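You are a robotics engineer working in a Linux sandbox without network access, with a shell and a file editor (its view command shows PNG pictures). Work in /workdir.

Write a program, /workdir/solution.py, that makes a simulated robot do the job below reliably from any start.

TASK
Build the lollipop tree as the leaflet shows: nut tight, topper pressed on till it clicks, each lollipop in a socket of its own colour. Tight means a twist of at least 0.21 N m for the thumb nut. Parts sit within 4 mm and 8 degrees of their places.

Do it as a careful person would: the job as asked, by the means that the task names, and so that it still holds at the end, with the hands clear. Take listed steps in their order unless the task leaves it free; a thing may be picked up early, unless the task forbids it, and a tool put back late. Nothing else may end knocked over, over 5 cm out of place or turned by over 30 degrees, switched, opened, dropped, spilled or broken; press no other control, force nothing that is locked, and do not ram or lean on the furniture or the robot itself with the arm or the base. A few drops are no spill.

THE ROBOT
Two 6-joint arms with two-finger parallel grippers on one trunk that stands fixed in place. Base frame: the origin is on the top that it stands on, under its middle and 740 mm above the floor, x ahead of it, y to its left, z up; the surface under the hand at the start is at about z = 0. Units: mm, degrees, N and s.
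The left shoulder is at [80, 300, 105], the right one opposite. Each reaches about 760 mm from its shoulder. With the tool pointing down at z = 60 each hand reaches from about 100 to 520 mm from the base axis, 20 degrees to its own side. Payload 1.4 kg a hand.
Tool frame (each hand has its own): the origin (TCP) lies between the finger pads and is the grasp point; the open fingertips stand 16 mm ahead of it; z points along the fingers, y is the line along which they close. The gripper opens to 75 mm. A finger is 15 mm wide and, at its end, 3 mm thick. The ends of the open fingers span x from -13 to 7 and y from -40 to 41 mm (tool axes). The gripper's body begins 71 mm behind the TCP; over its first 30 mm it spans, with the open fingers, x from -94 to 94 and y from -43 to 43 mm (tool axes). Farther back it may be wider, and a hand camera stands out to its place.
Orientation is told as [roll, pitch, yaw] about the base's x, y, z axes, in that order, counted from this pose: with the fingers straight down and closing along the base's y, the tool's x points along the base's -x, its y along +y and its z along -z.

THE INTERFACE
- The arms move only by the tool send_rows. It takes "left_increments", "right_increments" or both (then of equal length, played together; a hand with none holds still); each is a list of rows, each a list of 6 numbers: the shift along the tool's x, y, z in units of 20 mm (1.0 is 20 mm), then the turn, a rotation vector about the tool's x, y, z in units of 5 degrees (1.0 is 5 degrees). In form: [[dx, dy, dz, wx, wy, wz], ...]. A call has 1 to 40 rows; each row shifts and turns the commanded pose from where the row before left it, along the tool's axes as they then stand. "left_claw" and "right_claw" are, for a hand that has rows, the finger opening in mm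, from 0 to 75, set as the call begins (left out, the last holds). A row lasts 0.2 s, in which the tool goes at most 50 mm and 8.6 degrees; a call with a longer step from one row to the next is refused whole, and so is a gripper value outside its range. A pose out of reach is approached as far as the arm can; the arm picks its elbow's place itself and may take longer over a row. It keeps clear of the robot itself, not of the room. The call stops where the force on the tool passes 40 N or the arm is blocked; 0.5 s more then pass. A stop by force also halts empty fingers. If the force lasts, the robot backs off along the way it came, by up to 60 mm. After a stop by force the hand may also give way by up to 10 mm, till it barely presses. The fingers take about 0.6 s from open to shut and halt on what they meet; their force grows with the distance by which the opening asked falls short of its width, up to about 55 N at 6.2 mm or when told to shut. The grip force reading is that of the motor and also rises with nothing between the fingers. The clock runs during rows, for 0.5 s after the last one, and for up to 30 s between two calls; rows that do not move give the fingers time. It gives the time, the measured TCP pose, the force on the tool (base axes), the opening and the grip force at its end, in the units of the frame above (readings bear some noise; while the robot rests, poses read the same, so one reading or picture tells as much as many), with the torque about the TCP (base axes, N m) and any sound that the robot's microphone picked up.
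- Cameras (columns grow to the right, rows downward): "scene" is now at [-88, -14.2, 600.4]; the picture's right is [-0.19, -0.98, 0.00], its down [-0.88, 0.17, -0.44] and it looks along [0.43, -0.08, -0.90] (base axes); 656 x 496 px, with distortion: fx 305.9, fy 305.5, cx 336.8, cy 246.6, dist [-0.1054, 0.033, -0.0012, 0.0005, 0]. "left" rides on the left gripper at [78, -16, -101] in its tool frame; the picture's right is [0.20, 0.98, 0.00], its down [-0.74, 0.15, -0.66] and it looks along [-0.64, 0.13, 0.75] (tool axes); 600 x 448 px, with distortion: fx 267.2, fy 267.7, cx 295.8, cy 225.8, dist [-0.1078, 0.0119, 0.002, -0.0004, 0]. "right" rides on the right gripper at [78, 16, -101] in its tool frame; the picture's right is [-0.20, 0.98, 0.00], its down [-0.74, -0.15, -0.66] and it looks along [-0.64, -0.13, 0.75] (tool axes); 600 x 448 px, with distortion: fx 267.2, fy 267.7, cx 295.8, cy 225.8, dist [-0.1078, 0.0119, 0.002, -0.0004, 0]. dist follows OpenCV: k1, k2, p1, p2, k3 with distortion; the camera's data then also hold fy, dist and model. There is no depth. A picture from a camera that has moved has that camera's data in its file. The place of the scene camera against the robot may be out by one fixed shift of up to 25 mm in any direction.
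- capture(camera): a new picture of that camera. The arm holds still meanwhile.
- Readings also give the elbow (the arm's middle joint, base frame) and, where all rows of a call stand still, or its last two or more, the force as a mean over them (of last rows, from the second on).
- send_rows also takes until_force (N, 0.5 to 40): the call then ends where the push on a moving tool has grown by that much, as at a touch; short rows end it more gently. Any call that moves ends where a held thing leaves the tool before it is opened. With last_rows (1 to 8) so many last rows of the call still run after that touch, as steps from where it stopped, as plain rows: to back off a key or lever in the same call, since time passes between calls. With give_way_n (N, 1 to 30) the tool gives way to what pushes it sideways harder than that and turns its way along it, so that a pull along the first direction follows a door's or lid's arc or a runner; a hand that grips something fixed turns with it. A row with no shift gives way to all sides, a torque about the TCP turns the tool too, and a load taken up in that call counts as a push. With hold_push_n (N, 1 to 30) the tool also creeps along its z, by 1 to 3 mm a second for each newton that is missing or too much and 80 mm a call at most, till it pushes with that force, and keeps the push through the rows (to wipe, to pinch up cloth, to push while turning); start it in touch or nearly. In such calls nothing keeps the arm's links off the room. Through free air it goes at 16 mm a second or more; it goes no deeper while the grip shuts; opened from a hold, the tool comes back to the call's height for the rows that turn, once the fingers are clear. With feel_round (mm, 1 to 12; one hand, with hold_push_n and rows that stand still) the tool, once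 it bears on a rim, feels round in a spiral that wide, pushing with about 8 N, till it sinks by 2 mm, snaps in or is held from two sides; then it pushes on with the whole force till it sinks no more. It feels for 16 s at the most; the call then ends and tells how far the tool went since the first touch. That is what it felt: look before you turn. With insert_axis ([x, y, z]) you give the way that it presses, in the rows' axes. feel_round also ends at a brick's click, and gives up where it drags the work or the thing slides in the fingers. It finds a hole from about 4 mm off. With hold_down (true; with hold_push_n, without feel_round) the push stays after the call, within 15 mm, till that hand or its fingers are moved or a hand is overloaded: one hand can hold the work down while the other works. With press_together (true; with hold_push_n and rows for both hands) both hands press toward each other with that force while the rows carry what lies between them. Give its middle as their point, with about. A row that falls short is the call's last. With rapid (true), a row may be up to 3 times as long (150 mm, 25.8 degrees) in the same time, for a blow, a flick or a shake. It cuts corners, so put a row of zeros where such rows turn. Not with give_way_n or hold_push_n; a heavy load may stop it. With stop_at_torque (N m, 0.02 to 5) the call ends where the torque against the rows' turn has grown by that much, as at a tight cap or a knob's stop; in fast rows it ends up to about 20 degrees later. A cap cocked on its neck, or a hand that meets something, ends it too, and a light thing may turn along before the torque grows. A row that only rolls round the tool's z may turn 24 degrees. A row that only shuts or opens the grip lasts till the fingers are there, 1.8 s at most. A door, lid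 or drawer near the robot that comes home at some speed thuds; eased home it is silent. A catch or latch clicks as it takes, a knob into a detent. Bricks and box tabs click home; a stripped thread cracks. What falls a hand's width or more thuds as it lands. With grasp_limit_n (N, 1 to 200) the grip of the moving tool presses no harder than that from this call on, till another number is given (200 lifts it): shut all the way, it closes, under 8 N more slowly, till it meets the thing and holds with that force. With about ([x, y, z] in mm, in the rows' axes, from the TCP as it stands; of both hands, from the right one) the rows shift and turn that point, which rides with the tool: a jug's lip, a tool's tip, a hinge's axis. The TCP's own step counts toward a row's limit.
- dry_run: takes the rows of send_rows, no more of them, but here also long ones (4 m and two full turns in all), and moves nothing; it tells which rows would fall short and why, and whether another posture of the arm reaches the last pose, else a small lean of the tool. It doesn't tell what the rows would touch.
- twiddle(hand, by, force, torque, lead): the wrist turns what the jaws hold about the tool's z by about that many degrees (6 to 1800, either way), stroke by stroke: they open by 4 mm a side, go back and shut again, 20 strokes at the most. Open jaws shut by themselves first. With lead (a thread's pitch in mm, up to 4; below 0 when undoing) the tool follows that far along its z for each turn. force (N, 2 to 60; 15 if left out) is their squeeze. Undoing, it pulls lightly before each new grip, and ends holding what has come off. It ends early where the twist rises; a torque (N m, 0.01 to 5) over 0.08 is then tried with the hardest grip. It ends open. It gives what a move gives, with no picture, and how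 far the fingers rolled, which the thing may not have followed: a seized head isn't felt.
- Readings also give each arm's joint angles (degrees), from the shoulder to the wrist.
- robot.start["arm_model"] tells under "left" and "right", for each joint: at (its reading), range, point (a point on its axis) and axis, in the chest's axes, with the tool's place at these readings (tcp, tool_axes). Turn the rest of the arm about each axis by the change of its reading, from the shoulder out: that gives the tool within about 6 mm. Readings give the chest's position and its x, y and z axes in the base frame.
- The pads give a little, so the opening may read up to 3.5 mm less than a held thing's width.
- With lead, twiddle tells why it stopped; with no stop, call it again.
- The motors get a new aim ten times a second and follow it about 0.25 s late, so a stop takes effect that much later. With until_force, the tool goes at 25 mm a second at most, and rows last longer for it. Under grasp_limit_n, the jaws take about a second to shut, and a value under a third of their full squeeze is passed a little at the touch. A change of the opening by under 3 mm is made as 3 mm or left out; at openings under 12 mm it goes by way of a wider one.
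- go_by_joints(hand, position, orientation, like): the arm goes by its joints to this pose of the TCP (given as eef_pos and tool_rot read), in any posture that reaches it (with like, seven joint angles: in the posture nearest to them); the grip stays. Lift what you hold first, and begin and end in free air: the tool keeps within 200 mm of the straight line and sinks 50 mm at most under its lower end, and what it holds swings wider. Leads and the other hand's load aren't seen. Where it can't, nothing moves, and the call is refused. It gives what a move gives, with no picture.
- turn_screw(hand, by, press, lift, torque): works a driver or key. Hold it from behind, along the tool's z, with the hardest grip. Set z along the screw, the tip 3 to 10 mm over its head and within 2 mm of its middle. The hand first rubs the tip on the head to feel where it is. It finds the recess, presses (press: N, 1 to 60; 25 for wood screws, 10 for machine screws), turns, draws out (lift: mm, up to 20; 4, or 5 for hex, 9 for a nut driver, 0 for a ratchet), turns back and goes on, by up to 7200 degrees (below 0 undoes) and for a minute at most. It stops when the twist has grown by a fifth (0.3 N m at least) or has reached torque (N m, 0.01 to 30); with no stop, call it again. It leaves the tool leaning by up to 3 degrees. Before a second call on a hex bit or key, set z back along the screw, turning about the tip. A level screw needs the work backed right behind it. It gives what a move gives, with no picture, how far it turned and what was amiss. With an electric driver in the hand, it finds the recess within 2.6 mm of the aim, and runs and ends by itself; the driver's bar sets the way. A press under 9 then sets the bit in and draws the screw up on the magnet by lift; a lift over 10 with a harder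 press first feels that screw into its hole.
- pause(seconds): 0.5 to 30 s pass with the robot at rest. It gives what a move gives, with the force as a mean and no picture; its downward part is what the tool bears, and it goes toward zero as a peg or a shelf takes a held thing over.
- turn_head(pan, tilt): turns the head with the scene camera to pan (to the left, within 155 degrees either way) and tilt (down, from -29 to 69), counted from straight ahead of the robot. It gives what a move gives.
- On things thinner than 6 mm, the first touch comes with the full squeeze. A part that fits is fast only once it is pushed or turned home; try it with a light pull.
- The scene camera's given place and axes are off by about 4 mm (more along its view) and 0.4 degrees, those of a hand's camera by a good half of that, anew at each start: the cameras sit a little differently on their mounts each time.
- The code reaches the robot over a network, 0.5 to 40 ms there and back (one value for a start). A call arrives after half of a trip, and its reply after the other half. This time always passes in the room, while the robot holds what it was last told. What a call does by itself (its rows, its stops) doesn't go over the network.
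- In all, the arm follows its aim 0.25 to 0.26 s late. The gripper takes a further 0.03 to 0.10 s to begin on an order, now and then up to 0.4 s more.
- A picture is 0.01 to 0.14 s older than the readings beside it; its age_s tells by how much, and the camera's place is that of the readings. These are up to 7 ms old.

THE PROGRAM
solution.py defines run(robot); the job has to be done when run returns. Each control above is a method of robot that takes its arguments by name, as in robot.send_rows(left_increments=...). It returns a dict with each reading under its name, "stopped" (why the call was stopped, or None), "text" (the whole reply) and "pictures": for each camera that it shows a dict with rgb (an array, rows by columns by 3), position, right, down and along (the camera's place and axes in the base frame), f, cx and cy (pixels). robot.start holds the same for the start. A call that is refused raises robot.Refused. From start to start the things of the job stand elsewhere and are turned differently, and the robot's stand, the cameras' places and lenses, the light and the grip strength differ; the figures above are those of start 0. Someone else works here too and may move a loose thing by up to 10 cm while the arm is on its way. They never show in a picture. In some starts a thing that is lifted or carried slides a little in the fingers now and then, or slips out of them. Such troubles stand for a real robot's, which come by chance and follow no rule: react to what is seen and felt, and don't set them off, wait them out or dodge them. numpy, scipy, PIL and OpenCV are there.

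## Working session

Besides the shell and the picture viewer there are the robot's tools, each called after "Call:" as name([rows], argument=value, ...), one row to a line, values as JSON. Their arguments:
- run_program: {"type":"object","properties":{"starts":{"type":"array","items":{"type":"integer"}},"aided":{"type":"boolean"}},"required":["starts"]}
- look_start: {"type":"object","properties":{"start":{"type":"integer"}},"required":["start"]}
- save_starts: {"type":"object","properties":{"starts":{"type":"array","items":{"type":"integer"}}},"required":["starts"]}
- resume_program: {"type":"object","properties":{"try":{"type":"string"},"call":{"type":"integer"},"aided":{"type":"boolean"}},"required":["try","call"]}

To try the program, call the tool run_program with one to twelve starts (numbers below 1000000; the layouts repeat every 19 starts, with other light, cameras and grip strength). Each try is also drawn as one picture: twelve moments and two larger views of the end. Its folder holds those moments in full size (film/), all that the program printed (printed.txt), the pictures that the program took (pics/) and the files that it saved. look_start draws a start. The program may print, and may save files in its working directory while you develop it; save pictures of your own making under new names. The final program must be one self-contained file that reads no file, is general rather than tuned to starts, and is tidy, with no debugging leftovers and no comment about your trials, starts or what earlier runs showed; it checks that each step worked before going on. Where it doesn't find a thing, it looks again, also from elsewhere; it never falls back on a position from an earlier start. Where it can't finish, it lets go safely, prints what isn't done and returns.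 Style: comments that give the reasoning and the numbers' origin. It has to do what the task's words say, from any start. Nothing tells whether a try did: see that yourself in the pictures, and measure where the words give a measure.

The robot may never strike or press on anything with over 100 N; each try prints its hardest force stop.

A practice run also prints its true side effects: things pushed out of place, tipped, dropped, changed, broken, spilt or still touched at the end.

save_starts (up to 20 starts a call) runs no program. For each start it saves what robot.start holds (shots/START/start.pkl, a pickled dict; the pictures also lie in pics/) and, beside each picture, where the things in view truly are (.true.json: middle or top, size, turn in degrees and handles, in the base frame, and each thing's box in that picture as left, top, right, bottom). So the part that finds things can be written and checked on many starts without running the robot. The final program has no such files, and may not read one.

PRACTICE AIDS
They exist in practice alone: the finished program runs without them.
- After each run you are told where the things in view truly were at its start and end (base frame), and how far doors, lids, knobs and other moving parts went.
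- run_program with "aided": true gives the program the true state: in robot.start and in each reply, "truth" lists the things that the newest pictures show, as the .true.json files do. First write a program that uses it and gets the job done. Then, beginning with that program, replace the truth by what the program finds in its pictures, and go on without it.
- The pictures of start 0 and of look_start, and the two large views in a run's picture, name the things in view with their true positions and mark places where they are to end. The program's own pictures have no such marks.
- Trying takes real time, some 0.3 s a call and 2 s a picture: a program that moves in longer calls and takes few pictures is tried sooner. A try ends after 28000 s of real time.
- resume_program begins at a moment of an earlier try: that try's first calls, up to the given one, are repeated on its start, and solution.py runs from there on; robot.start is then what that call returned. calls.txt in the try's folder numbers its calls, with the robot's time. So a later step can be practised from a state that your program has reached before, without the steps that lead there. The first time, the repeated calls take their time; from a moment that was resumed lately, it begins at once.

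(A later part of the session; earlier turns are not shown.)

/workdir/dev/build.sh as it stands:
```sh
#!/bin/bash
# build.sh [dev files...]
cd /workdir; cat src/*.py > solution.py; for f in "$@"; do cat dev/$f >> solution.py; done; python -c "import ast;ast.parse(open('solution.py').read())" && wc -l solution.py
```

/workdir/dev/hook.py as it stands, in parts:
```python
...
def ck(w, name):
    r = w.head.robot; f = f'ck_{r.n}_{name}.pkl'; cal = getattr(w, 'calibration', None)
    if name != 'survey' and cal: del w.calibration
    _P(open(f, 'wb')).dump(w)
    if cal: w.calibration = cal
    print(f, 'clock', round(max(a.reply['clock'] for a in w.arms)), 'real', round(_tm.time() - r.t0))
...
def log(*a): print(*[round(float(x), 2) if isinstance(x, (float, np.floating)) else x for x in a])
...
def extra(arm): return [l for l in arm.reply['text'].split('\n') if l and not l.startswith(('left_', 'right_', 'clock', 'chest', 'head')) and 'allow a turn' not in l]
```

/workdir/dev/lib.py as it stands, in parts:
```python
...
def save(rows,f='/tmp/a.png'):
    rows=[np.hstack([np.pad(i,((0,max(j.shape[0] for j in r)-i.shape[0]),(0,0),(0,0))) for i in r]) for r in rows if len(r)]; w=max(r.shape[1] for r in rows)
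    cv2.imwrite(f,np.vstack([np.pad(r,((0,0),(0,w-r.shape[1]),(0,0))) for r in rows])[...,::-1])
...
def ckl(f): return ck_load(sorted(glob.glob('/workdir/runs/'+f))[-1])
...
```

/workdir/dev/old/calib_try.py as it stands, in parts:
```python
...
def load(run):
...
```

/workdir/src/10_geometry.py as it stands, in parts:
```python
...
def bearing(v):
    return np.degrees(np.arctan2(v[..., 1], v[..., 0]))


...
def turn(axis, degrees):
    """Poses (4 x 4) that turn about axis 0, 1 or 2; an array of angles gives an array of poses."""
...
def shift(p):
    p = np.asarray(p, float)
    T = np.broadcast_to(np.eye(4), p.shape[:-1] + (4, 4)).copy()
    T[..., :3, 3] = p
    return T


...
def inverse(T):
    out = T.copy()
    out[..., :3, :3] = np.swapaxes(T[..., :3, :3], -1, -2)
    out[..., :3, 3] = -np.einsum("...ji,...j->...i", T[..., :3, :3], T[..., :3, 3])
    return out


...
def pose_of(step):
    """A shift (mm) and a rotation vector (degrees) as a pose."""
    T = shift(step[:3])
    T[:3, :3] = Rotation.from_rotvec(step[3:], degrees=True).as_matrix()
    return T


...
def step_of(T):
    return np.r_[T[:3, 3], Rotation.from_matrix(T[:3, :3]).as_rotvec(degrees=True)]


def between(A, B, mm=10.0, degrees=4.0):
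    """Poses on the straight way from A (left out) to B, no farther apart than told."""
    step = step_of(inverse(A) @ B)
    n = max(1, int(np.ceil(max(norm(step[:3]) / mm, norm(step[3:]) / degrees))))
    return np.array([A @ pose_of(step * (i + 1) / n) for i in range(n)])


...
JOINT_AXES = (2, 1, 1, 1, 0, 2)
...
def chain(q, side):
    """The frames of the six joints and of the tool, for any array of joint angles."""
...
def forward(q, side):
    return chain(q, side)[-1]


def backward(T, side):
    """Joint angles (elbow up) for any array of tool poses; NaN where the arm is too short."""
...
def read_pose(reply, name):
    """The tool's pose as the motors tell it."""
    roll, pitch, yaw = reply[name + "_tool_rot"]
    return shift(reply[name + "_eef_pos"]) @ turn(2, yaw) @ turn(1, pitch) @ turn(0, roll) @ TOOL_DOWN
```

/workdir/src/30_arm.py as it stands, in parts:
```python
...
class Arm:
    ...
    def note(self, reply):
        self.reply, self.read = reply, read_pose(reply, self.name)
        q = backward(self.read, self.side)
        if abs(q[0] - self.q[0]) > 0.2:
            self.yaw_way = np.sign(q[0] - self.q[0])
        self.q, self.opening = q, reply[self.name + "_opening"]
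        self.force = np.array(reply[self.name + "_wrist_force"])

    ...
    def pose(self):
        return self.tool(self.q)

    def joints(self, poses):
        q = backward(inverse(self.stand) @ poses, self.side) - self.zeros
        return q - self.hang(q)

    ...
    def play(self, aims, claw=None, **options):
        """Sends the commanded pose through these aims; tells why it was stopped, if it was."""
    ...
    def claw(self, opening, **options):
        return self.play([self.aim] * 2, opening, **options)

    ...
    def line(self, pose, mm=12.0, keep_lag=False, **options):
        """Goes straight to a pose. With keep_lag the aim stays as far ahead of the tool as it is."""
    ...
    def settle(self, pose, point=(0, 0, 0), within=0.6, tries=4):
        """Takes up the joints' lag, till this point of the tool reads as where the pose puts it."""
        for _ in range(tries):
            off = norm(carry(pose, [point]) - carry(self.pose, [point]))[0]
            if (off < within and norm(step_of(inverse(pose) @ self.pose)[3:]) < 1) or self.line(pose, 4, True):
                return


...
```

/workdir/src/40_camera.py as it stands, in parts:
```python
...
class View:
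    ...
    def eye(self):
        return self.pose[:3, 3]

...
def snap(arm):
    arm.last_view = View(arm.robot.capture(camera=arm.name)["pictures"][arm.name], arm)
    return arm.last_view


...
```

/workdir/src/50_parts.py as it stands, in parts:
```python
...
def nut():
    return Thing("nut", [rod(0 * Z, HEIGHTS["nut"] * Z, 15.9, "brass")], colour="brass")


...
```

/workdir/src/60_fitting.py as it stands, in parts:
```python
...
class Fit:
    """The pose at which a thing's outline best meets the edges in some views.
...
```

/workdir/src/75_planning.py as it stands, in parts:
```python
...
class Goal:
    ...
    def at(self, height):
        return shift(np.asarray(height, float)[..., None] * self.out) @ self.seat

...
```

Call:
resume_program(try="013_start1", call=217, aided=true)

```text
start 1: the program ran to its end; ended at 395 s after 8 calls; force stops 0; side effects: lt foot is still touched; lt nut is still touched; picture: runs/014_start1/film.png
truly, at the start (base frame, mm): short sleeve middle [444.0, -15.0, 11.0], turned 132.0 degrees; long sleeve middle [458.0, 39.0, 23.0], turned 174.0 degrees; large tier middle [302.0, 40.0, 15.0], turned -90.0 degrees; small tier middle [279.0, -363.0, 15.0], turned -2.0 degrees; red lollipop middle [222.0, 326.0, 9.0], turned 124.0 degrees; yellow lollipop middle [107.0, -451.0, 9.0], turned 173.0 degrees; red lollipop middle [450.0, -247.0, 9.0], turned -73.0 degrees; yellow lollipop middle [150.0, 66.0, 9.0], turned 105.0 degrees; red lollipop middle [451.0, -640.0, 9.0], turned -72.0 degrees; yellow lollipop middle [394.0, -340.0, 9.0], turned 62.0 degrees; red lollipop middle [319.0, 321.0, 9.0], turned 34.0 degrees; yellow lollipop middle [135.0, 175.0, 9.0], turned -46.0 degrees; green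 lollipop middle [296.0, -662.0, 9.0], turned -81.0 degrees; purple lollipop middle [453.0, 279.0, 9.0], turned 6.0 degrees; orange lollipop middle [144.0, -558.0, 9.0], turned 52.0 degrees; green lollipop middle [475.0, 141.0, 9.0], turned -67.0 degrees
truly, at the end (base frame, mm): large tier middle [312.0, -175.0, 59.0], turned -91.0 degrees; small tier middle [312.0, -175.0, 120.0], turned -90.0 degrees; red lollipop middle [222.0, 326.0, 9.0], turned 124.0 degrees; yellow lollipop middle [107.0, -451.0, 9.0], turned 173.0 degrees; red lollipop middle [450.0, -247.0, 9.0], turned -73.0 degrees; yellow lollipop middle [150.0, 66.0, 9.0], turned 105.0 degrees; red lollipop middle [451.0, -640.0, 9.0], turned -72.0 degrees; yellow lollipop middle [394.0, -340.0, 9.0], turned 62.0 degrees; red lollipop middle [319.0, 321.0, 9.0], turned 34.0 degrees; yellow lollipop middle [135.0, 175.0, 9.0], turned -46.0 degrees; green lollipop middle [296.0, -662.0, 9.0], turned -81.0 degrees; purple lollipop middle [453.0, 279.0, 9.0], turned 6.0 degrees; orange lollipop middle [144.0, -558.0, 9.0], turned 52.0 degrees; green lollipop middle [475.0, 141.0, 9.0], turned -67.0 degrees; purple lollipop middle [523.0, -528.0, 9.0], turned 89.0 degrees; orange lollipop middle [188.0, -236.0, 9.0], turned -14.0 degrees
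feel None [ -0.1  -1.5 151. ] [-1.7  0.9 10.7] [-1.  7.  5.] ['the right tool went since the first touch: [0.4, 0.2, 0.0]'] 376.2
ck_219_down.pkl clock 376 real 45
0 None [  0.1  -0.7 132.4] [-1.  -0.3 -1.6] [ 1.  2. -2.] 31.7 []
   z 147.81 0.12
Traceback (most recent call last):
  File "solution.py", line 1865, in run
    try: experiment(robot, _resume(robot))
         ~~~~~~~~~~^^^^^^^^^^^^^^^^^^^^^^^
  File "solution.py", line 1883, in experiment
    s = arm.play(aims + aims[-1:], 0, stop_at_torque=0.15); log(i, s, *st(), arm.opening, extra(arm))
  File "solution.py", line 446, in play
    raise Trouble(f"the {lost.name} slipped out of the fingers")
<run_path>.Trouble: the nut slipped out of the fingers
```

```bash
cd /workdir; cat > /tmp/t.py <<'E'
exec(open('/workdir/dev/lib.py').read())
def jac(q,side):
    F=chain(q,side); p=F[6][:3,3]
    return np.array([np.r_[np.cross(F[j][:3,a],p-F[j][:3,3])/1000,F[j][:3,a]] for j,a in enumerate(JOINT_AXES)]).T
def series(run,aim=None,first=1):
    L=pickle.load(open(f'/workdir/runs/{run}/log.pkl','rb')); out=[]
    aims={h:read_pose(L[0][2],h) for h in('left','right')}
    if aim: aims=aim
    for i,(n,kw,r) in list(enumerate(L))[first:]:
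        if n!='send_rows': continue
        h='left' if 'left_increments' in kw else 'right'; s=1 if h=='left' else -1
        for row in kw[h+'_increments']: aims[h]=aims[h]@pose_of(np.array(row)*[20,20,20,5,5,5])
        q=backward(read_pose(r,h),s); dq=backward(aims[h],s)-q
        tau=jac(q,s).T@np.r_[r[h+'_wrist_force'],r[h+'_wrist_torque']]
        out.append(np.r_[i,s,dq,tau,q])
    return np.array(out)
w=ckl('008_start1/ck_178*')
S=series('013_start1',{a.name:a.aim for a in w.arms})
print(S[-18:,[0,2,3,4,5,6,7,8,9,10,11,12,13]])
for run in ('006_start0','006_start2','006_start3','006_start4','006_start5','006_start7','006_start9'):
    S=series(run)
    print(run,'dq sd',S[:,2:8].std(0),'tau sd',S[:,8:14].std(0),'k',np.array([np.polyfit(np.radians(S[:,2+j]),S[:,8+j],1)[0] for j in range(6)]).round())
E
python /tmp/t.py
```

```text
[[24.   -0.01  0.13 -0.55  0.54 -0.1   0.18 -0.12 -0.35 -0.48 -0.11  0.1   0.01]
 [25.    0.06  0.06 -0.51  0.35 -0.02  0.01 -0.12  0.11  0.11 -0.    0.05  0.03]
 [26.   -0.08  0.05 -0.92  0.55 -0.03 -0.14 -0.19  0.26  0.2  -0.09  0.15  0.01]
 [28.    0.15  0.21 -1.07  0.18 -0.1   0.02 -0.06  0.15 -0.14 -0.25  0.05 -0.03]
 [29.   -0.09  0.56 -1.13  0.57  0.16  0.27  0.09 -0.09  0.26  0.31 -0.02  0.02]
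 [30.    0.18  0.49 -1.03  0.18  0.36  0.37 -0.03 -0.02  0.29  0.3   0.03 -0.01]
 [31.    0.29  0.34 -0.95  0.46  0.34  0.28 -0.13  0.38  0.39  0.03  0.04 -0.01]
 [32.    0.31  0.27 -0.92  0.74  0.31  0.12 -0.25  0.17  0.07 -0.1   0.16 -0.02]
 [33.    0.21  0.29 -0.95  0.33 -0.   -0.05 -0.05  0.29  0.33  0.04  0.04 -0.01]
 [35.    0.2   0.15 -0.71  0.24  0.05 -0.   -0.03  0.23 -0.34 -0.52  0.01 -0.04]
 [36.    0.09  0.76 -0.46  0.63  0.02  0.07 -0.04 -0.26 -0.43 -0.17  0.03 -0.02]
 [37.    0.14  0.66  0.08  0.18  0.03  0.13  0.01 -1.27 -1.42 -0.17  0.01 -0.01]
 [38.    0.1   1.01  0.15  0.18 -0.02  0.    0.1  -1.51 -1.5  -0.05 -0.01 -0.  ]
 [40.    0.2   0.22 -0.84  0.93  0.32  0.42 -0.21  0.16 -0.17 -0.3   0.16  0.05]
 [41.    0.14  0.22 -0.71  0.42  0.01  0.11 -0.    0.26  0.22 -0.03  0.01 -0.01]
 [43.    0.33  0.54 -0.75  0.4  -0.01  0.05 -0.26 -0.11  0.3   0.37  0.11  0.07]
 [44.    0.33  0.63 -0.85  0.46 -0.04  0.23 -0.08  0.07 -0.04 -0.06  0.04 -0.01]
 [45.    0.15  0.4  -0.52  0.06  0.12  0.41 -0.04 -0.01 -0.14 -0.13 -0.01  0.02]]
006_start0 dq sd [0.28 0.27 0.35 0.26 0.27 0.26] tau sd [0.31 0.22 0.49 0.33 0.08 0.06] k [  2.  17. -34.  14.  -3.   3.]
006_start2 dq sd [0.29 0.27 0.44 0.39 0.3  0.37] tau sd [0.2  0.19 0.36 0.2  0.11 0.05] k [-12.  -6. -20.  16.   1.   4.]
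006_start3 dq sd [0.35 0.26 0.27 0.31 0.39 0.36] tau sd [0.18 0.26 0.47 0.27 0.09 0.06] k [-6. -6. -8.  7.  3. -2.]
006_start4 dq sd [0.27 0.22 0.29 0.24 0.28 0.24] tau sd [0.28 0.21 0.39 0.24 0.1  0.06] k [ -6. -14. -18. -10.   7.  -2.]
006_start5 dq sd [0.24 0.24 0.29 0.28 0.27 0.22] tau sd [0.27 0.25 0.42 0.25 0.09 0.06] k [ -4. -13.  16.  -2.  -7.  -0.]
006_start7 dq sd [0.26 0.27 0.33 0.25 0.31 0.28] tau sd [0.23 0.27 0.48 0.29 0.12 0.06] k [  7.   5. -37.  19.   1.  -2.]
006_start9 dq sd [0.37 0.22 0.34 0.28 0.32 0.31] tau sd [0.19 0.15 0.4  0.3  0.07 0.06] k [  2.  -0. -21.  10.   2.  -2.]
```

```bash
cd /workdir; cat > dev/e5.py <<'E'
def jac(q,side):
    F=chain(q,side); p=F[6][:3,3]
    return np.array([np.r_[np.cross(F[j][:3,a],p-F[j][:3,3])/1000,F[j][:3,a]] for j,a in enumerate(JOINT_AXES)]).T
def experiment(robot, w):
    b = w.tree[0]; arm, k, n = w.nut; L = arm.load
    G = lambda a, z: b.pose @ shift(z * Z) @ turn(2, 10 * k - a) @ inverse(L.pose); pt = L.place
    A = lambda a, z: forward(arm.joints(G(a, z)), arm.side)
    def st(): return step_of(inverse(b.pose) @ arm.pose @ L.pose)[:3], arm.force, np.array(arm.reply[arm.name + '_wrist_torque']) * 100
    s = arm.play([A(a, 147) for a in (3, 8, 13, 18, 23, 28, 30, 30)]); log('twist', s, *st())
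    s = arm.play([A(a, 147) for a in (25, 20, 15, 10, 5, 0, 0)]); log('twist', s, *st())
    s = arm.line(G(0, 126), 4); log('down', s, *st()); snap(arm)
    print([t for t in robot.truth if 'nut' in t['name'] or 'base' in t['name']])
    h = st()[0][2]
    for i in range(22):
        aims = [A(a, h - 1.0 - a / 360 * 1.25) for a in np.linspace(0, 10 * n, int(10 * n / 7) + 2)]
        s = arm.play(aims + aims[-1:], 0, stop_at_torque=0.15, grasp_limit_n=15); log(i, s, *st(), arm.opening, extra(arm))
        if s: break
        if i == 3:
            q0 = backward(arm.aim, arm.side)
            for j in (3, 4, 5):
                r = []
                for d in (-1.5, 1.5):
                    arm.play([forward(q0 + d * np.eye(6)[j], arm.side)] * 5)
                    r.append(np.r_[(backward(arm.aim, arm.side) - arm.q)[j], (jac(arm.q, arm.side).T @ np.r_[arm.force, arm.reply[arm.name + '_wrist_torque']])[j]])
                d = r[1] - r[0]; log('k', j, d[0], d[1], d[1] / np.radians(d[0]))
            arm.play([forward(q0, arm.side)] * 2)
        arm.load = None; arm.claw(42); v = snap(arm); f = Fit(nut().at(b.pose @ shift(h * Z)), [v], (.3, .3, 3, .2, .2, 1), (3, 2, 1)); log('   z', f.pose[2, 3], f.quality)
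        if f.quality > .5: h = f.pose[2, 3]
        aims = [A(a, h) for a in np.linspace(10 * n, 0, int(10 * n / 7) + 2)]
        arm.play(aims + aims[-1:]); arm.claw(0); arm.load = L
        w.L = L; w.h = h
        if h < 122: ck(w, 'stroke')
    ck(w, 'turned')
E
dev/build.sh hook.py e5.py
```

```text
1906 solution.py
```

Call:
resume_program(try="013_start1", call=217, aided=true)

```text
start 1: the program ran to its end; ended at 585 s after 87 calls; force stops 0; side effects: lt nut is still touched; picture: runs/015_start1/film.png
truly, at the start (base frame, mm): short sleeve middle [444.0, -15.0, 11.0], turned 132.0 degrees; long sleeve middle [458.0, 39.0, 23.0], turned 174.0 degrees; large tier middle [302.0, 40.0, 15.0], turned -90.0 degrees; small tier middle [279.0, -363.0, 15.0], turned -2.0 degrees; red lollipop middle [222.0, 326.0, 9.0], turned 124.0 degrees; yellow lollipop middle [107.0, -451.0, 9.0], turned 173.0 degrees; red lollipop middle [450.0, -247.0, 9.0], turned -73.0 degrees; yellow lollipop middle [150.0, 66.0, 9.0], turned 105.0 degrees; red lollipop middle [451.0, -640.0, 9.0], turned -72.0 degrees; yellow lollipop middle [394.0, -340.0, 9.0], turned 62.0 degrees; red lollipop middle [319.0, 321.0, 9.0], turned 34.0 degrees; yellow lollipop middle [135.0, 175.0, 9.0], turned -46.0 degrees; green lollipop middle [296.0, -662.0, 9.0], turned -81.0 degrees; purple lollipop middle [453.0, 279.0, 9.0], turned 6.0 degrees; orange lollipop middle [144.0, -558.0, 9.0], turned 52.0 degrees; green lollipop middle [475.0, 141.0, 9.0], turned -67.0 degrees
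truly, at the end (base frame, mm): large tier middle [312.0, -175.0, 59.0], turned -91.0 degrees; small tier middle [312.0, -175.0, 120.0], turned -90.0 degrees; red lollipop middle [222.0, 326.0, 9.0], turned 124.0 degrees; yellow lollipop middle [107.0, -451.0, 9.0], turned 173.0 degrees; red lollipop middle [450.0, -247.0, 9.0], turned -73.0 degrees; yellow lollipop middle [150.0, 66.0, 9.0], turned 105.0 degrees; red lollipop middle [451.0, -640.0, 9.0], turned -72.0 degrees; yellow lollipop middle [394.0, -340.0, 9.0], turned 62.0 degrees; red lollipop middle [319.0, 321.0, 9.0], turned 34.0 degrees; yellow lollipop middle [135.0, 175.0, 9.0], turned -46.0 degrees; green lollipop middle [296.0, -662.0, 9.0], turned -81.0 degrees; purple lollipop middle [453.0, 279.0, 9.0], turned 6.0 degrees; orange lollipop middle [144.0, -558.0, 9.0], turned 52.0 degrees; green lollipop middle [475.0, 141.0, 9.0], turned -67.0 degrees; purple lollipop middle [523.0, -528.0, 9.0], turned 89.0 degrees; orange lollipop middle [188.0, -236.0, 9.0], turned -14.0 degrees
twist None [ -0.2   0.9 146.6] [ 0.5 -0.5  0.3] [-3.  6.  2.]
twist None [ -1.4   0.1 144.6] [0.2 1.  0.8] [ 2.  2. -2.]
down None [ -1.    1.1 127.9] [0.2 0.6 2.7] [-5. 36. -4.]
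[{'name': 'thumb nut', 'centre': [312.0, -175.0, 135.0], 'size': [33.0, 33.0, 14.0], 'yaw': -80.0, 'tilt': 0, 'foot_top_z': [128.0, 142.0]}]
0 None [  1.   -0.1 127.4] [2.  1.2 3.5] [-14.  14.  11.] 32.0 []
   z 127.34 0.74
1 None [  2.9   1.8 125.9] [0.8 0.7 0.4] [-2. 14.  5.] 31.4 []
   z 126.99 0.84
2 None [  3.7   2.3 125.9] [-0.5  1.7  0.1] [-5.  3.  4.] 30.1 []
   z 126.27 0.78
3 None [  3.5   2.3 125.7] [0.7 1.2 0.1] [-6.  3.  5.] 31.7 []
k 3 2.56 -0.71 -15.84
k 4 2.4 -0.56 -13.34
k 5 1.28 -0.09 -4.19
   z 125.1 0.77
4 None [  3.5   2.  125.3] [0.7 1.2 2.5] [ 4.  5. -3.] 32.3 []
   z 125.75 0.81
5 None [  3.3   2.5 126.4] [0.8 0.8 0.7] [2. 6. 1.] 30.4 []
   z 124.12 0.72
6 None [  5.3   4.1 124.9] [-1.2  1.4  0.3] [ 5. -9.  6.] 30.1 []
   z 124.21 0.79
7 None [  5.7   4.3 125.6] [-0.2  2.7  0.3] [-4.  0.  7.] 30.1 []
   z 123.94 0.78
8 None [  6.2   4.8 126.3] [ 0.4  4.4 -0.2] [-11.   5.   6.] 30.1 []
   z 123.57 0.84
9 None [  4.4   3.4 127.3] [0.5 1.9 0. ] [-4. -4.  6.] 30.1 []
   z 123.32 0.79
10 None [  5.1   3.8 127.2] [1.2 2.7 0.4] [-4.  1.  7.] 30.1 []
   z 122.83 0.77
11 None [  5.1   4.5 126.8] [-0.8  3.8 -0.1] [ 6. -6.  0.] 30.1 []
   z 121.92 0.8
ck_288_stroke.pkl clock 539 real 392
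12 None [  4.5   4.  126.4] [-1.6  0.6  0.1] [ 5. -6.  2.] 30.1 []
   z 121.47 0.82
ck_293_stroke.pkl clock 552 real 431
13 None [  4.7   4.  126.3] [-1.   2.7  0. ] [ 7. -1.  3.] 30.1 []
   z 121.14 0.75
ck_298_stroke.pkl clock 566 real 473
14 None [  6.1   5.3 126.9] [2.1 4.1 1.6] [ 1. -1.  4.] 29.8 []
   z 120.61 0.72
ck_303_stroke.pkl clock 580 real 507
Traceback (most recent call last):
  File "solution.py", line 1865, in run
    try: experiment(robot, _resume(robot))
         ~~~~~~~~~~^^^^^^^^^^^^^^^^^^^^^^^
  File "solution.py", line 1889, in experiment
    s = arm.play(aims + aims[-1:], 0, stop_at_torque=0.15, grasp_limit_n=15); log(i, s, *st(), arm.opening, extra(arm))
  File "solution.py", line 446, in play
    raise Trouble(f"the {lost.name} slipped out of the fingers")
<run_path>.Trouble: the nut slipped out of the fingers
```

```bash
cd /workdir; head -c 2500 runs/015_start1/printed.txt
```

```text
twist None [ -0.2   0.9 146.6] [ 0.5 -0.5  0.3] [-3.  6.  2.]
twist None [ -1.4   0.1 144.6] [0.2 1.  0.8] [ 2.  2. -2.]
down None [ -1.    1.1 127.9] [0.2 0.6 2.7] [-5. 36. -4.]
[{'name': 'thumb nut', 'centre': [312.0, -175.0, 135.0], 'size': [33.0, 33.0, 14.0], 'yaw': -80.0, 'tilt': 0, 'foot_top_z': [128.0, 142.0]}]
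0 None [  1.   -0.1 127.4] [2.  1.2 3.5] [-14.  14.  11.] 32.0 []
   z 127.34 0.74
1 None [  2.9   1.8 125.9] [0.8 0.7 0.4] [-2. 14.  5.] 31.4 []
   z 126.99 0.84
2 None [  3.7   2.3 125.9] [-0.5  1.7  0.1] [-5.  3.  4.] 30.1 []
   z 126.27 0.78
3 None [  3.5   2.3 125.7] [0.7 1.2 0.1] [-6.  3.  5.] 31.7 []
k 3 2.56 -0.71 -15.84
k 4 2.4 -0.56 -13.34
k 5 1.28 -0.09 -4.19
   z 125.1 0.77
4 None [  3.5   2.  125.3] [0.7 1.2 2.5] [ 4.  5. -3.] 32.3 []
   z 125.75 0.81
5 None [  3.3   2.5 126.4] [0.8 0.8 0.7] [2. 6. 1.] 30.4 []
   z 124.12 0.72
6 None [  5.3   4.1 124.9] [-1.2  1.4  0.3] [ 5. -9.  6.] 30.1 []
   z 124.21 0.79
7 None [  5.7   4.3 125.6] [-0.2  2.7  0.3] [-4.  0.  7.] 30.1 []
   z 123.94 0.78
8 None [  6.2   4.8 126.3] [ 0.4  4.4 -0.2] [-11.   5.   6.] 30.1 []
   z 123.57 0.84
9 None [  4.4   3.4 127.3] [0.5 1.9 0. ] [-4. -4.  6.] 30.1 []
   z 123.32 0.79
10 None [  5.1   3.8 127.2] [1.2 2.7 0.4] [-4.  1.  7.] 30.1 []
   z 122.83 0.77
11 None [  5.1   4.5 126.8] [-0.8  3.8 -0.1] [ 6. -6.  0.] 30.1 []
   z 121.92 0.8
ck_288_stroke.pkl clock 539 real 392
12 None [  4.5   4.  126.4] [-1.6  0.6  0.1] [ 5. -6.  2.] 30.1 []
   z 121.47 0.82
ck_293_stroke.pkl clock 552 real 431
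13 None [  4.7   4.  126.3] [-1.   2.7  0. ] [ 7. -1.  3.] 30.1 []
   z 121.14 0.75
ck_298_stroke.pkl clock 566 real 473
14 None [  6.1   5.3 126.9] [2.1 4.1 1.6] [ 1. -1.  4.] 29.8 []
   z 120.61 0.72
ck_303_stroke.pkl clock 580 real 507
Traceback (most recent call last):
  File "solution.py", line 1865, in run
    try: experiment(robot, _resume(robot))
         ~~~~~~~~~~^^^^^^^^^^^^^^^^^^^^^^^
  File "solution.py", line 1889, in experiment
    s = arm.play(aims + aims[-1:], 0, stop_at_torque=0.15, grasp_limit_n=15); log(i, s, *st(), arm.opening, extra(arm))
  File "solution.py", line 446, in play
    raise Trouble(f"the {lost.name} slipped out of the fingers")
<run_path>.Trouble: the nut slipped out of the fingers
```

```bash
cd /workdir; cat > /tmp/t.py <<'E'
exec(open('/workdir/dev/lib.py').read())
w=ckl('013_start1/ck_217*'); arm=w.arms[1]; aim=arm.aim; b=w.tree[0]; Ld=arm.load
L=pickle.load(open('runs/015_start1/log.pkl','rb'))
for i,(n,kw,r) in list(enumerate(L))[1:]:
    if n!='send_rows': continue
    for row in kw['right_increments']: aim=aim@pose_of(np.array(row)*[20,20,20,5,5,5])
    arm.note(r)
    if i<14 or i>62: print(i,len(kw['right_increments']),kw.get('right_claw'),r['right_opening'],r['clock'],backward(aim,-1)-arm.q,(arm.read-aim)[:3,3],arm.force,r['stopped'], extra(arm) if 0 else '')
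print(L[-1][2]['text'])
fs=sorted(glob.glob('runs/015_start1/pics/*.png'))
save([[cv2.resize(cv2.imread(f)[120:400,150:450,::-1],None,fx=1.5,fy=1.5) for f in (fs[1],fs[8],fs[-1])]])
E
python /tmp/t.py
```

```text
1 8 None 31.7 361.4 [ 0.07  0.53 -0.63  0.37  0.28  0.57] [-0.91 -0.25 -0.38] [ 0.5 -0.5  0.3] None 
2 7 None 31.7 363.3 [ 0.26  0.35 -0.93  0.77  0.31 -0.4 ] [-0.48 -0.51 -2.44] [0.2 1.  0.8] None 
3 7 None 31.7 365.2 [ 0.34  0.71 -0.28  0.02  0.42  0.12] [-1.15 -1.06  1.92] [0.2 0.6 2.7] None 
5 24 0.0 32.0 371.4 [-0.01  0.76 -0.59  0.83 -0.02  0.41] [0.4  0.07 0.91] [2.  1.2 3.5] None 
6 2 42.0 42.2 372.3 [ 0.1   0.46 -0.77  0.5  -0.02  0.4 ] [-1.1  -1.13 -1.29] [0.6 0.5 0.9] None 
8 24 None 42.2 377.7 [ 0.48  0.62 -0.85  0.37 -0.    0.31] [-0.67 -3.07 -0.92] [-0.3 -0.2 -0.3] None 
9 2 0.0 31.7 379.4 [ 0.37  0.68 -0.92  0.34  0.12  0.2 ] [-1.57 -2.47 -0.92] [-0.1 -1.  -0.2] None 
10 24 0.0 31.4 384.7 [ 0.02  0.56 -0.62  0.68  0.81  0.68] [-1.2   1.87  0.11] [0.8 0.7 0.4] None 
11 2 42.0 41.6 385.8 [-0.06  0.62 -0.72  0.51  0.44 -0.02] [-1.6   1.07 -0.19] [-0.4  0.3 -1. ] None 
13 24 None 41.6 391.2 [ 0.29  0.63 -0.75  0.19  0.03  0.13] [-1.57 -2.37 -0.38] [1.9 1.1 0.8] None 
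63 2 42.0 41.9 518.0 [ 0.37  1.31 -0.27 -0.26  0.64  0.65] [-3.22 -1.36  4.92] [-0.7  0.5  0.1] None 
65 24 None 41.9 523.4 [ 0.88  1.43 -0.65 -0.93 -0.11  0.45] [-4.39 -7.51  3.68] [-0.5 -0.5  0.7] None 
66 2 0.0 30.4 525.3 [ 0.88  1.38 -0.51 -0.31 -0.05  0.72] [-1.39 -5.91  3.98] [ 1.1 -0.3  0.7] None 
67 24 0.0 30.1 530.6 [ 0.39  1.46 -0.42  0.27  2.35  1.09] [-3.92  3.64  5.61] [-0.8  3.8 -0.1] None 
68 2 42.0 41.9 531.7 [ 0.39  1.56 -0.44 -0.65  0.67  0.72] [-5.52 -2.36  5.31] [-0.3  0.   0.4] None 
70 24 None 41.9 537.1 [ 1.07  1.53 -0.46 -0.99  0.12  0.8 ] [-3.69 -7.51  4.89] [2.5 0.5 1.5] None 
71 2 0.0 30.4 538.8 [ 0.87  1.53 -0.46 -0.41 -0.09  0.69] [-1.69 -6.11  4.89] [1.2 0.1 0.5] None 
72 24 0.0 30.1 544.2 [ 0.44  1.55 -0.38  0.28  2.17  0.97] [-3.42  3.03  6.12] [-1.6  0.6  0.1] None 
73 2 42.0 41.9 545.3 [ 0.7   1.6  -0.44 -0.57  0.81  1.05] [-4.92 -3.37  5.52] [-0.8  0.3 -0.1] None 
75 24 None 41.9 550.7 [ 0.93  1.57 -0.48 -0.96 -0.22  0.45] [-3.79 -7.82  5.04] [-0.1  0.1  0.3] None 
76 2 0.0 30.1 552.4 [ 0.92  1.55 -0.45 -0.49 -0.07  0.95] [-1.69 -6.42  5.04] [ 1.3  0.6 -0.1] None 
77 24 0.0 30.1 557.7 [ 0.5   1.71 -0.48  0.39  2.32  1.05] [-3.53  3.13  6.47] [-1.   2.7  0. ] None 
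78 2 42.0 41.9 558.8 [ 0.87  1.73 -0.55 -0.42  0.85  0.94] [-4.43 -3.87  5.67] [-0.1  0.6 -0.7] None 
80 24 None 41.9 564.2 [ 0.92  1.83 -0.62 -1.17 -0.18  0.46] [-5.29 -8.42  5.57] [-0.1 -0.3 -0.4] None 
81 2 0.0 29.8 566.1 [ 1.1   1.58 -0.23 -0.68 -0.2   0.91] [-1.19 -7.52  6.17] [ 0.1 -0.9  0.5] None 
82 24 0.0 29.8 571.5 [ 0.45  1.68 -0.26  0.08  2.81  1.06] [-4.63  4.53  7.5 ] [2.1 4.1 1.6] None 
83 2 42.0 41.9 572.6 [ 0.71  1.71 -0.33 -0.6   0.75  0.88] [-4.53 -3.37  6.5 ] [0.7 0.2 0. ] None 
85 24 None 41.9 577.9 [ 1.16  1.81 -0.42 -1.56  0.1   1.03] [-5.6  -9.02  6.3 ] [-1.2 -0.1 -0.4] None 
86 2 0.0 29.8 579.6 [ 1.02  1.77 -0.4  -0.55 -0.37  0.91] [-1.3  -7.72  6.3 ] [ 0.4 -0.3 -0.3] None 
87 24 0.0 0.0 585.2 [-0.24  1.79 -0.46  0.87  7.68 16.88] [-18.13  12.82   9.13] [0.8 1.4 1.2] stopped in row 21 (right hand): the held thing left the tool; the commanded pose is now the measured one 
clock: 585.2
left_eef_pos: [316.9, 299.3, 407.4]
left_tool_rot: [-0.4, -65.0, 0.4]
left_wrist_force: [0.1, -0.5, 0.2]
left_wrist_torque: [-0.01, 0.01, 0.0]
left_opening: 74.9
left_grip_force: 0.0
left_joint angles: [0.1, -24.8, 0.0, 74.6, 65.2, 90.0, 0.2]
left_elbow: [-31.1, 300.1, 344.9]
right_eef_pos: [294.1, -161.3, 149.2]
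right_tool_rot: [3.3, -3.1, -36.0]
right_wrist_force: [0.8, 1.4, 1.2]
right_wrist_torque: [0.02, 0.07, -0.05]
right_opening: 0.0
right_grip_force: 0.2
right_joint angles: [23.3, 0.5, 0.0, 98.2, 76.8, 91.0, 59.1]
right_elbow: [81.0, -291.0, 368.9]
right joints allow a turn about the tool's z of: [50.0, -190.0]
chest position: [0.1, 0.2, 104.7]
chest axes: [[1.0, 0.0, 0.0], [0.0, 1.0, 0.0], [0.0, 0.0, 1.0]]
head pan, tilt: [-0.1, 54.9]
stopped in row 21 (right hand): the held thing left the tool; the commanded pose is now the measured one
```

```bash
cd /workdir; echo 015_start1/ck_303_stroke.pkl > dev/resume.txt; cat > dev/e6.py <<'E'
def jac(q,side):
    F=chain(q,side); p=F[6][:3,3]
    return np.array([np.r_[np.cross(F[j][:3,a],p-F[j][:3,3])/1000,F[j][:3,a]] for j,a in enumerate(JOINT_AXES)]).T
def experiment(robot, w):
    b = w.tree[0]; arm, k, n = w.nut; L = w.L
    G = lambda a, z: b.pose @ shift(z * Z) @ turn(2, 10 * k - a) @ inverse(L.pose); pt = L.place
    A = lambda a, z: forward(arm.joints(G(a, z)), arm.side)
    def ang(): return (10 * k - bearing((inverse(b.pose) @ arm.pose @ L.pose)[:3, 0]) + 90) % 360 - 90
    def st(): return step_of(inverse(b.pose) @ arm.pose @ L.pose)[:3], round(ang(), 1), arm.force, np.array(arm.reply[arm.name + '_wrist_torque']) * 100
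    arm.load = None; arm.claw(42); arm.settle(G(0, 120.6), pt); arm.aim = arm.read
    arm.claw(0, grasp_limit_n=200); log('shut', arm.opening, *st()); ck(w, 'regrip')
    for a in range(10, 151, 10):
        s = arm.play([A(a - 5, 120.3), A(a, 120.3), A(a, 120.3), A(a, 120.3), A(a, 120.3)]); log(a, s, *st(), arm.opening, extra(arm))
        if 'crack' in arm.reply['text']: break
    v = snap(arm); print([(t['name'], t['centre'], t['yaw']) for t in robot.truth if 'nut' in t['name'] or 'tier' in t['name']])
    arm.play([A(ang(), 120.3)] * 1 if 0 else list(between(arm.aim, A(ang(), 120.3), 3, 3)))
    q0 = backward(arm.aim, arm.side)
    for f in (4, 8):
        dq = np.degrees(jac(arm.q, arm.side).T @ [f, 0, 0, 0, 0, 0] / [80, 80, 80, 10, 10, 10])
        s = arm.play(list(between(arm.aim, forward(q0 + dq, arm.side), 5, 2)) + [forward(q0 + dq, arm.side)] * 4); log('side', f, dq, s, *st())
    v = snap(arm); print([(t['name'], t['centre'], t['yaw']) for t in robot.truth if 'nut' in t['name'] or 'tier' in t['name']])
E
dev/build.sh hook.py e6.py
```

```text
1894 solution.py
```

Call:
resume_program(try="015_start1", call=303, aided=true)

```text
start 1: the program ran to its end; ended at 614 s after 25 calls; force stops 0; side effects: lt nut is still touched; picture: runs/016_start1/film.png
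truly, at the start (base frame, mm): short sleeve middle [444.0, -15.0, 11.0], turned 132.0 degrees; long sleeve middle [458.0, 39.0, 23.0], turned 174.0 degrees; large tier middle [302.0, 40.0, 15.0], turned -90.0 degrees; small tier middle [279.0, -363.0, 15.0], turned -2.0 degrees; red lollipop middle [222.0, 326.0, 9.0], turned 124.0 degrees; yellow lollipop middle [107.0, -451.0, 9.0], turned 173.0 degrees; red lollipop middle [450.0, -247.0, 9.0], turned -73.0 degrees; yellow lollipop middle [150.0, 66.0, 9.0], turned 105.0 degrees; red lollipop middle [451.0, -640.0, 9.0], turned -72.0 degrees; yellow lollipop middle [394.0, -340.0, 9.0], turned 62.0 degrees; red lollipop middle [319.0, 321.0, 9.0], turned 34.0 degrees; yellow lollipop middle [135.0, 175.0, 9.0], turned -46.0 degrees; green lollipop middle [296.0, -662.0, 9.0], turned -81.0 degrees; purple lollipop middle [453.0, 279.0, 9.0], turned 6.0 degrees; orange lollipop middle [144.0, -558.0, 9.0], turned 52.0 degrees; green lollipop middle [475.0, 141.0, 9.0], turned -67.0 degrees
truly, at the end (base frame, mm): large tier middle [311.0, -175.0, 59.0], turned -99.0 degrees; small tier middle [311.0, -175.0, 120.0], turned -99.0 degrees; red lollipop middle [222.0, 326.0, 9.0], turned 124.0 degrees; yellow lollipop middle [107.0, -451.0, 9.0], turned 173.0 degrees; yellow lollipop middle [150.0, 66.0, 9.0], turned 105.0 degrees; red lollipop middle [451.0, -640.0, 9.0], turned -72.0 degrees; yellow lollipop middle [394.0, -340.0, 9.0], turned 62.0 degrees; red lollipop middle [319.0, 321.0, 9.0], turned 34.0 degrees; yellow lollipop middle [135.0, 175.0, 9.0], turned -46.0 degrees; green lollipop middle [296.0, -662.0, 9.0], turned -81.0 degrees; purple lollipop middle [453.0, 279.0, 9.0], turned 6.0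 degrees; orange lollipop middle [144.0, -558.0, 9.0], turned 52.0 degrees; green lollipop middle [475.0, 141.0, 9.0], turned -67.0 degrees; purple lollipop middle [523.0, -528.0, 9.0], turned 89.0 degrees; orange lollipop middle [188.0, -236.0, 9.0], turned -14.0 degrees; thumb nut middle [311.0, -175.0, 128.0], turned -126.0 degrees
shut 29.8 [ -0.3   1.5 120.3] 0.1 [1.3 0.7 1.3] [-14.  45.  -3.]
ck_308_regrip.pkl clock 585 real 9
10 None [ -0.2   1.5 120.3] 9.2 [2.6 0.6 2. ] [-14.  51.   2.] 29.8 []
20 None [  0.8   1.6 120.1] 19.0 [ 0.8 -1.4 -0.5] [8. 0. 7.] 29.8 []
30 None [  0.4   1.3 120. ] 29.1 [-0.7 -0.6  0.9] [  4. -13.   5.] 29.8 []
40 None [  0.7   1.3 120.1] 39.3 [1.5 1.  0.8] [ 6. 36. -1.] 29.8 []
50 None [  1.    1.4 120. ] 49.0 [1.8 0.3 0.8] [10. 40.  6.] 29.8 []
60 None [  1.1   1.2 119.9] 58.8 [1.6 0.  0.7] [14. 34.  9.] 29.8 []
70 None [  0.8   1.  119.9] 68.4 [1.2 0.1 0.3] [11. 20.  8.] 29.8 []
80 None [  0.8   0.8 119.9] 77.8 [ 1.3 -0.7  0.9] [18. 16. 16.] 29.8 []
90 None [  0.8   0.6 119.9] 86.7 [ 1.1 -0.3  1.1] [20.  7. 35.] 29.8 []
100 None [  0.8   0.3 120. ] 95.2 [ 1.  -0.7  0.2] [-6.  4. 58.] 29.8 []
110 None [  0.8  -0.1 119.9] 103.9 [ 1.1 -1.   0.5] [ 3.  3. 79.] 29.8 []
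120 None [  1.    0.6 119.4] 113.6 [ 0.5 -1.4 -0.1] [-2.  6. 81.] 30.1 []
130 None [  1.    1.6 119.6] 124.1 [ 0.  -0.9  0.2] [ 23. -12.  77.] 31.0 []
140 None [  1.3   1.9 119.5] 135.9 [ 0.8  0.2 -0.8] [-7. 11. 49.] 31.7 []
150 None [ -0.4  -0.2 119.6] 147.9 [-1.5 -0.9  0.2] [ 26. -25.  16.] 31.0 []
[('large tier', [311.0, -175.0, 59.0], -99.0), ('small tier', [311.0, -175.0, 120.0], -99.0)]
side 4 [-0.4  0.1 -0.6 -5.2  1.6  0.8] None [ -0.8  -1.6 119.6] 148.0 [-4.8 -1.2 -1.2] [ 20. -19.  -4.]
side 8 [ -0.7   0.2  -1.2 -10.3   3.1   1.6] None [ -0.5  -2.8 119.5] 148.2 [-6.9  0.7  0.7] [-13.  13.  -9.]
[('large tier', [311.0, -175.0, 59.0], -99.0), ('small tier', [311.0, -175.0, 120.0], -99.0)]
```

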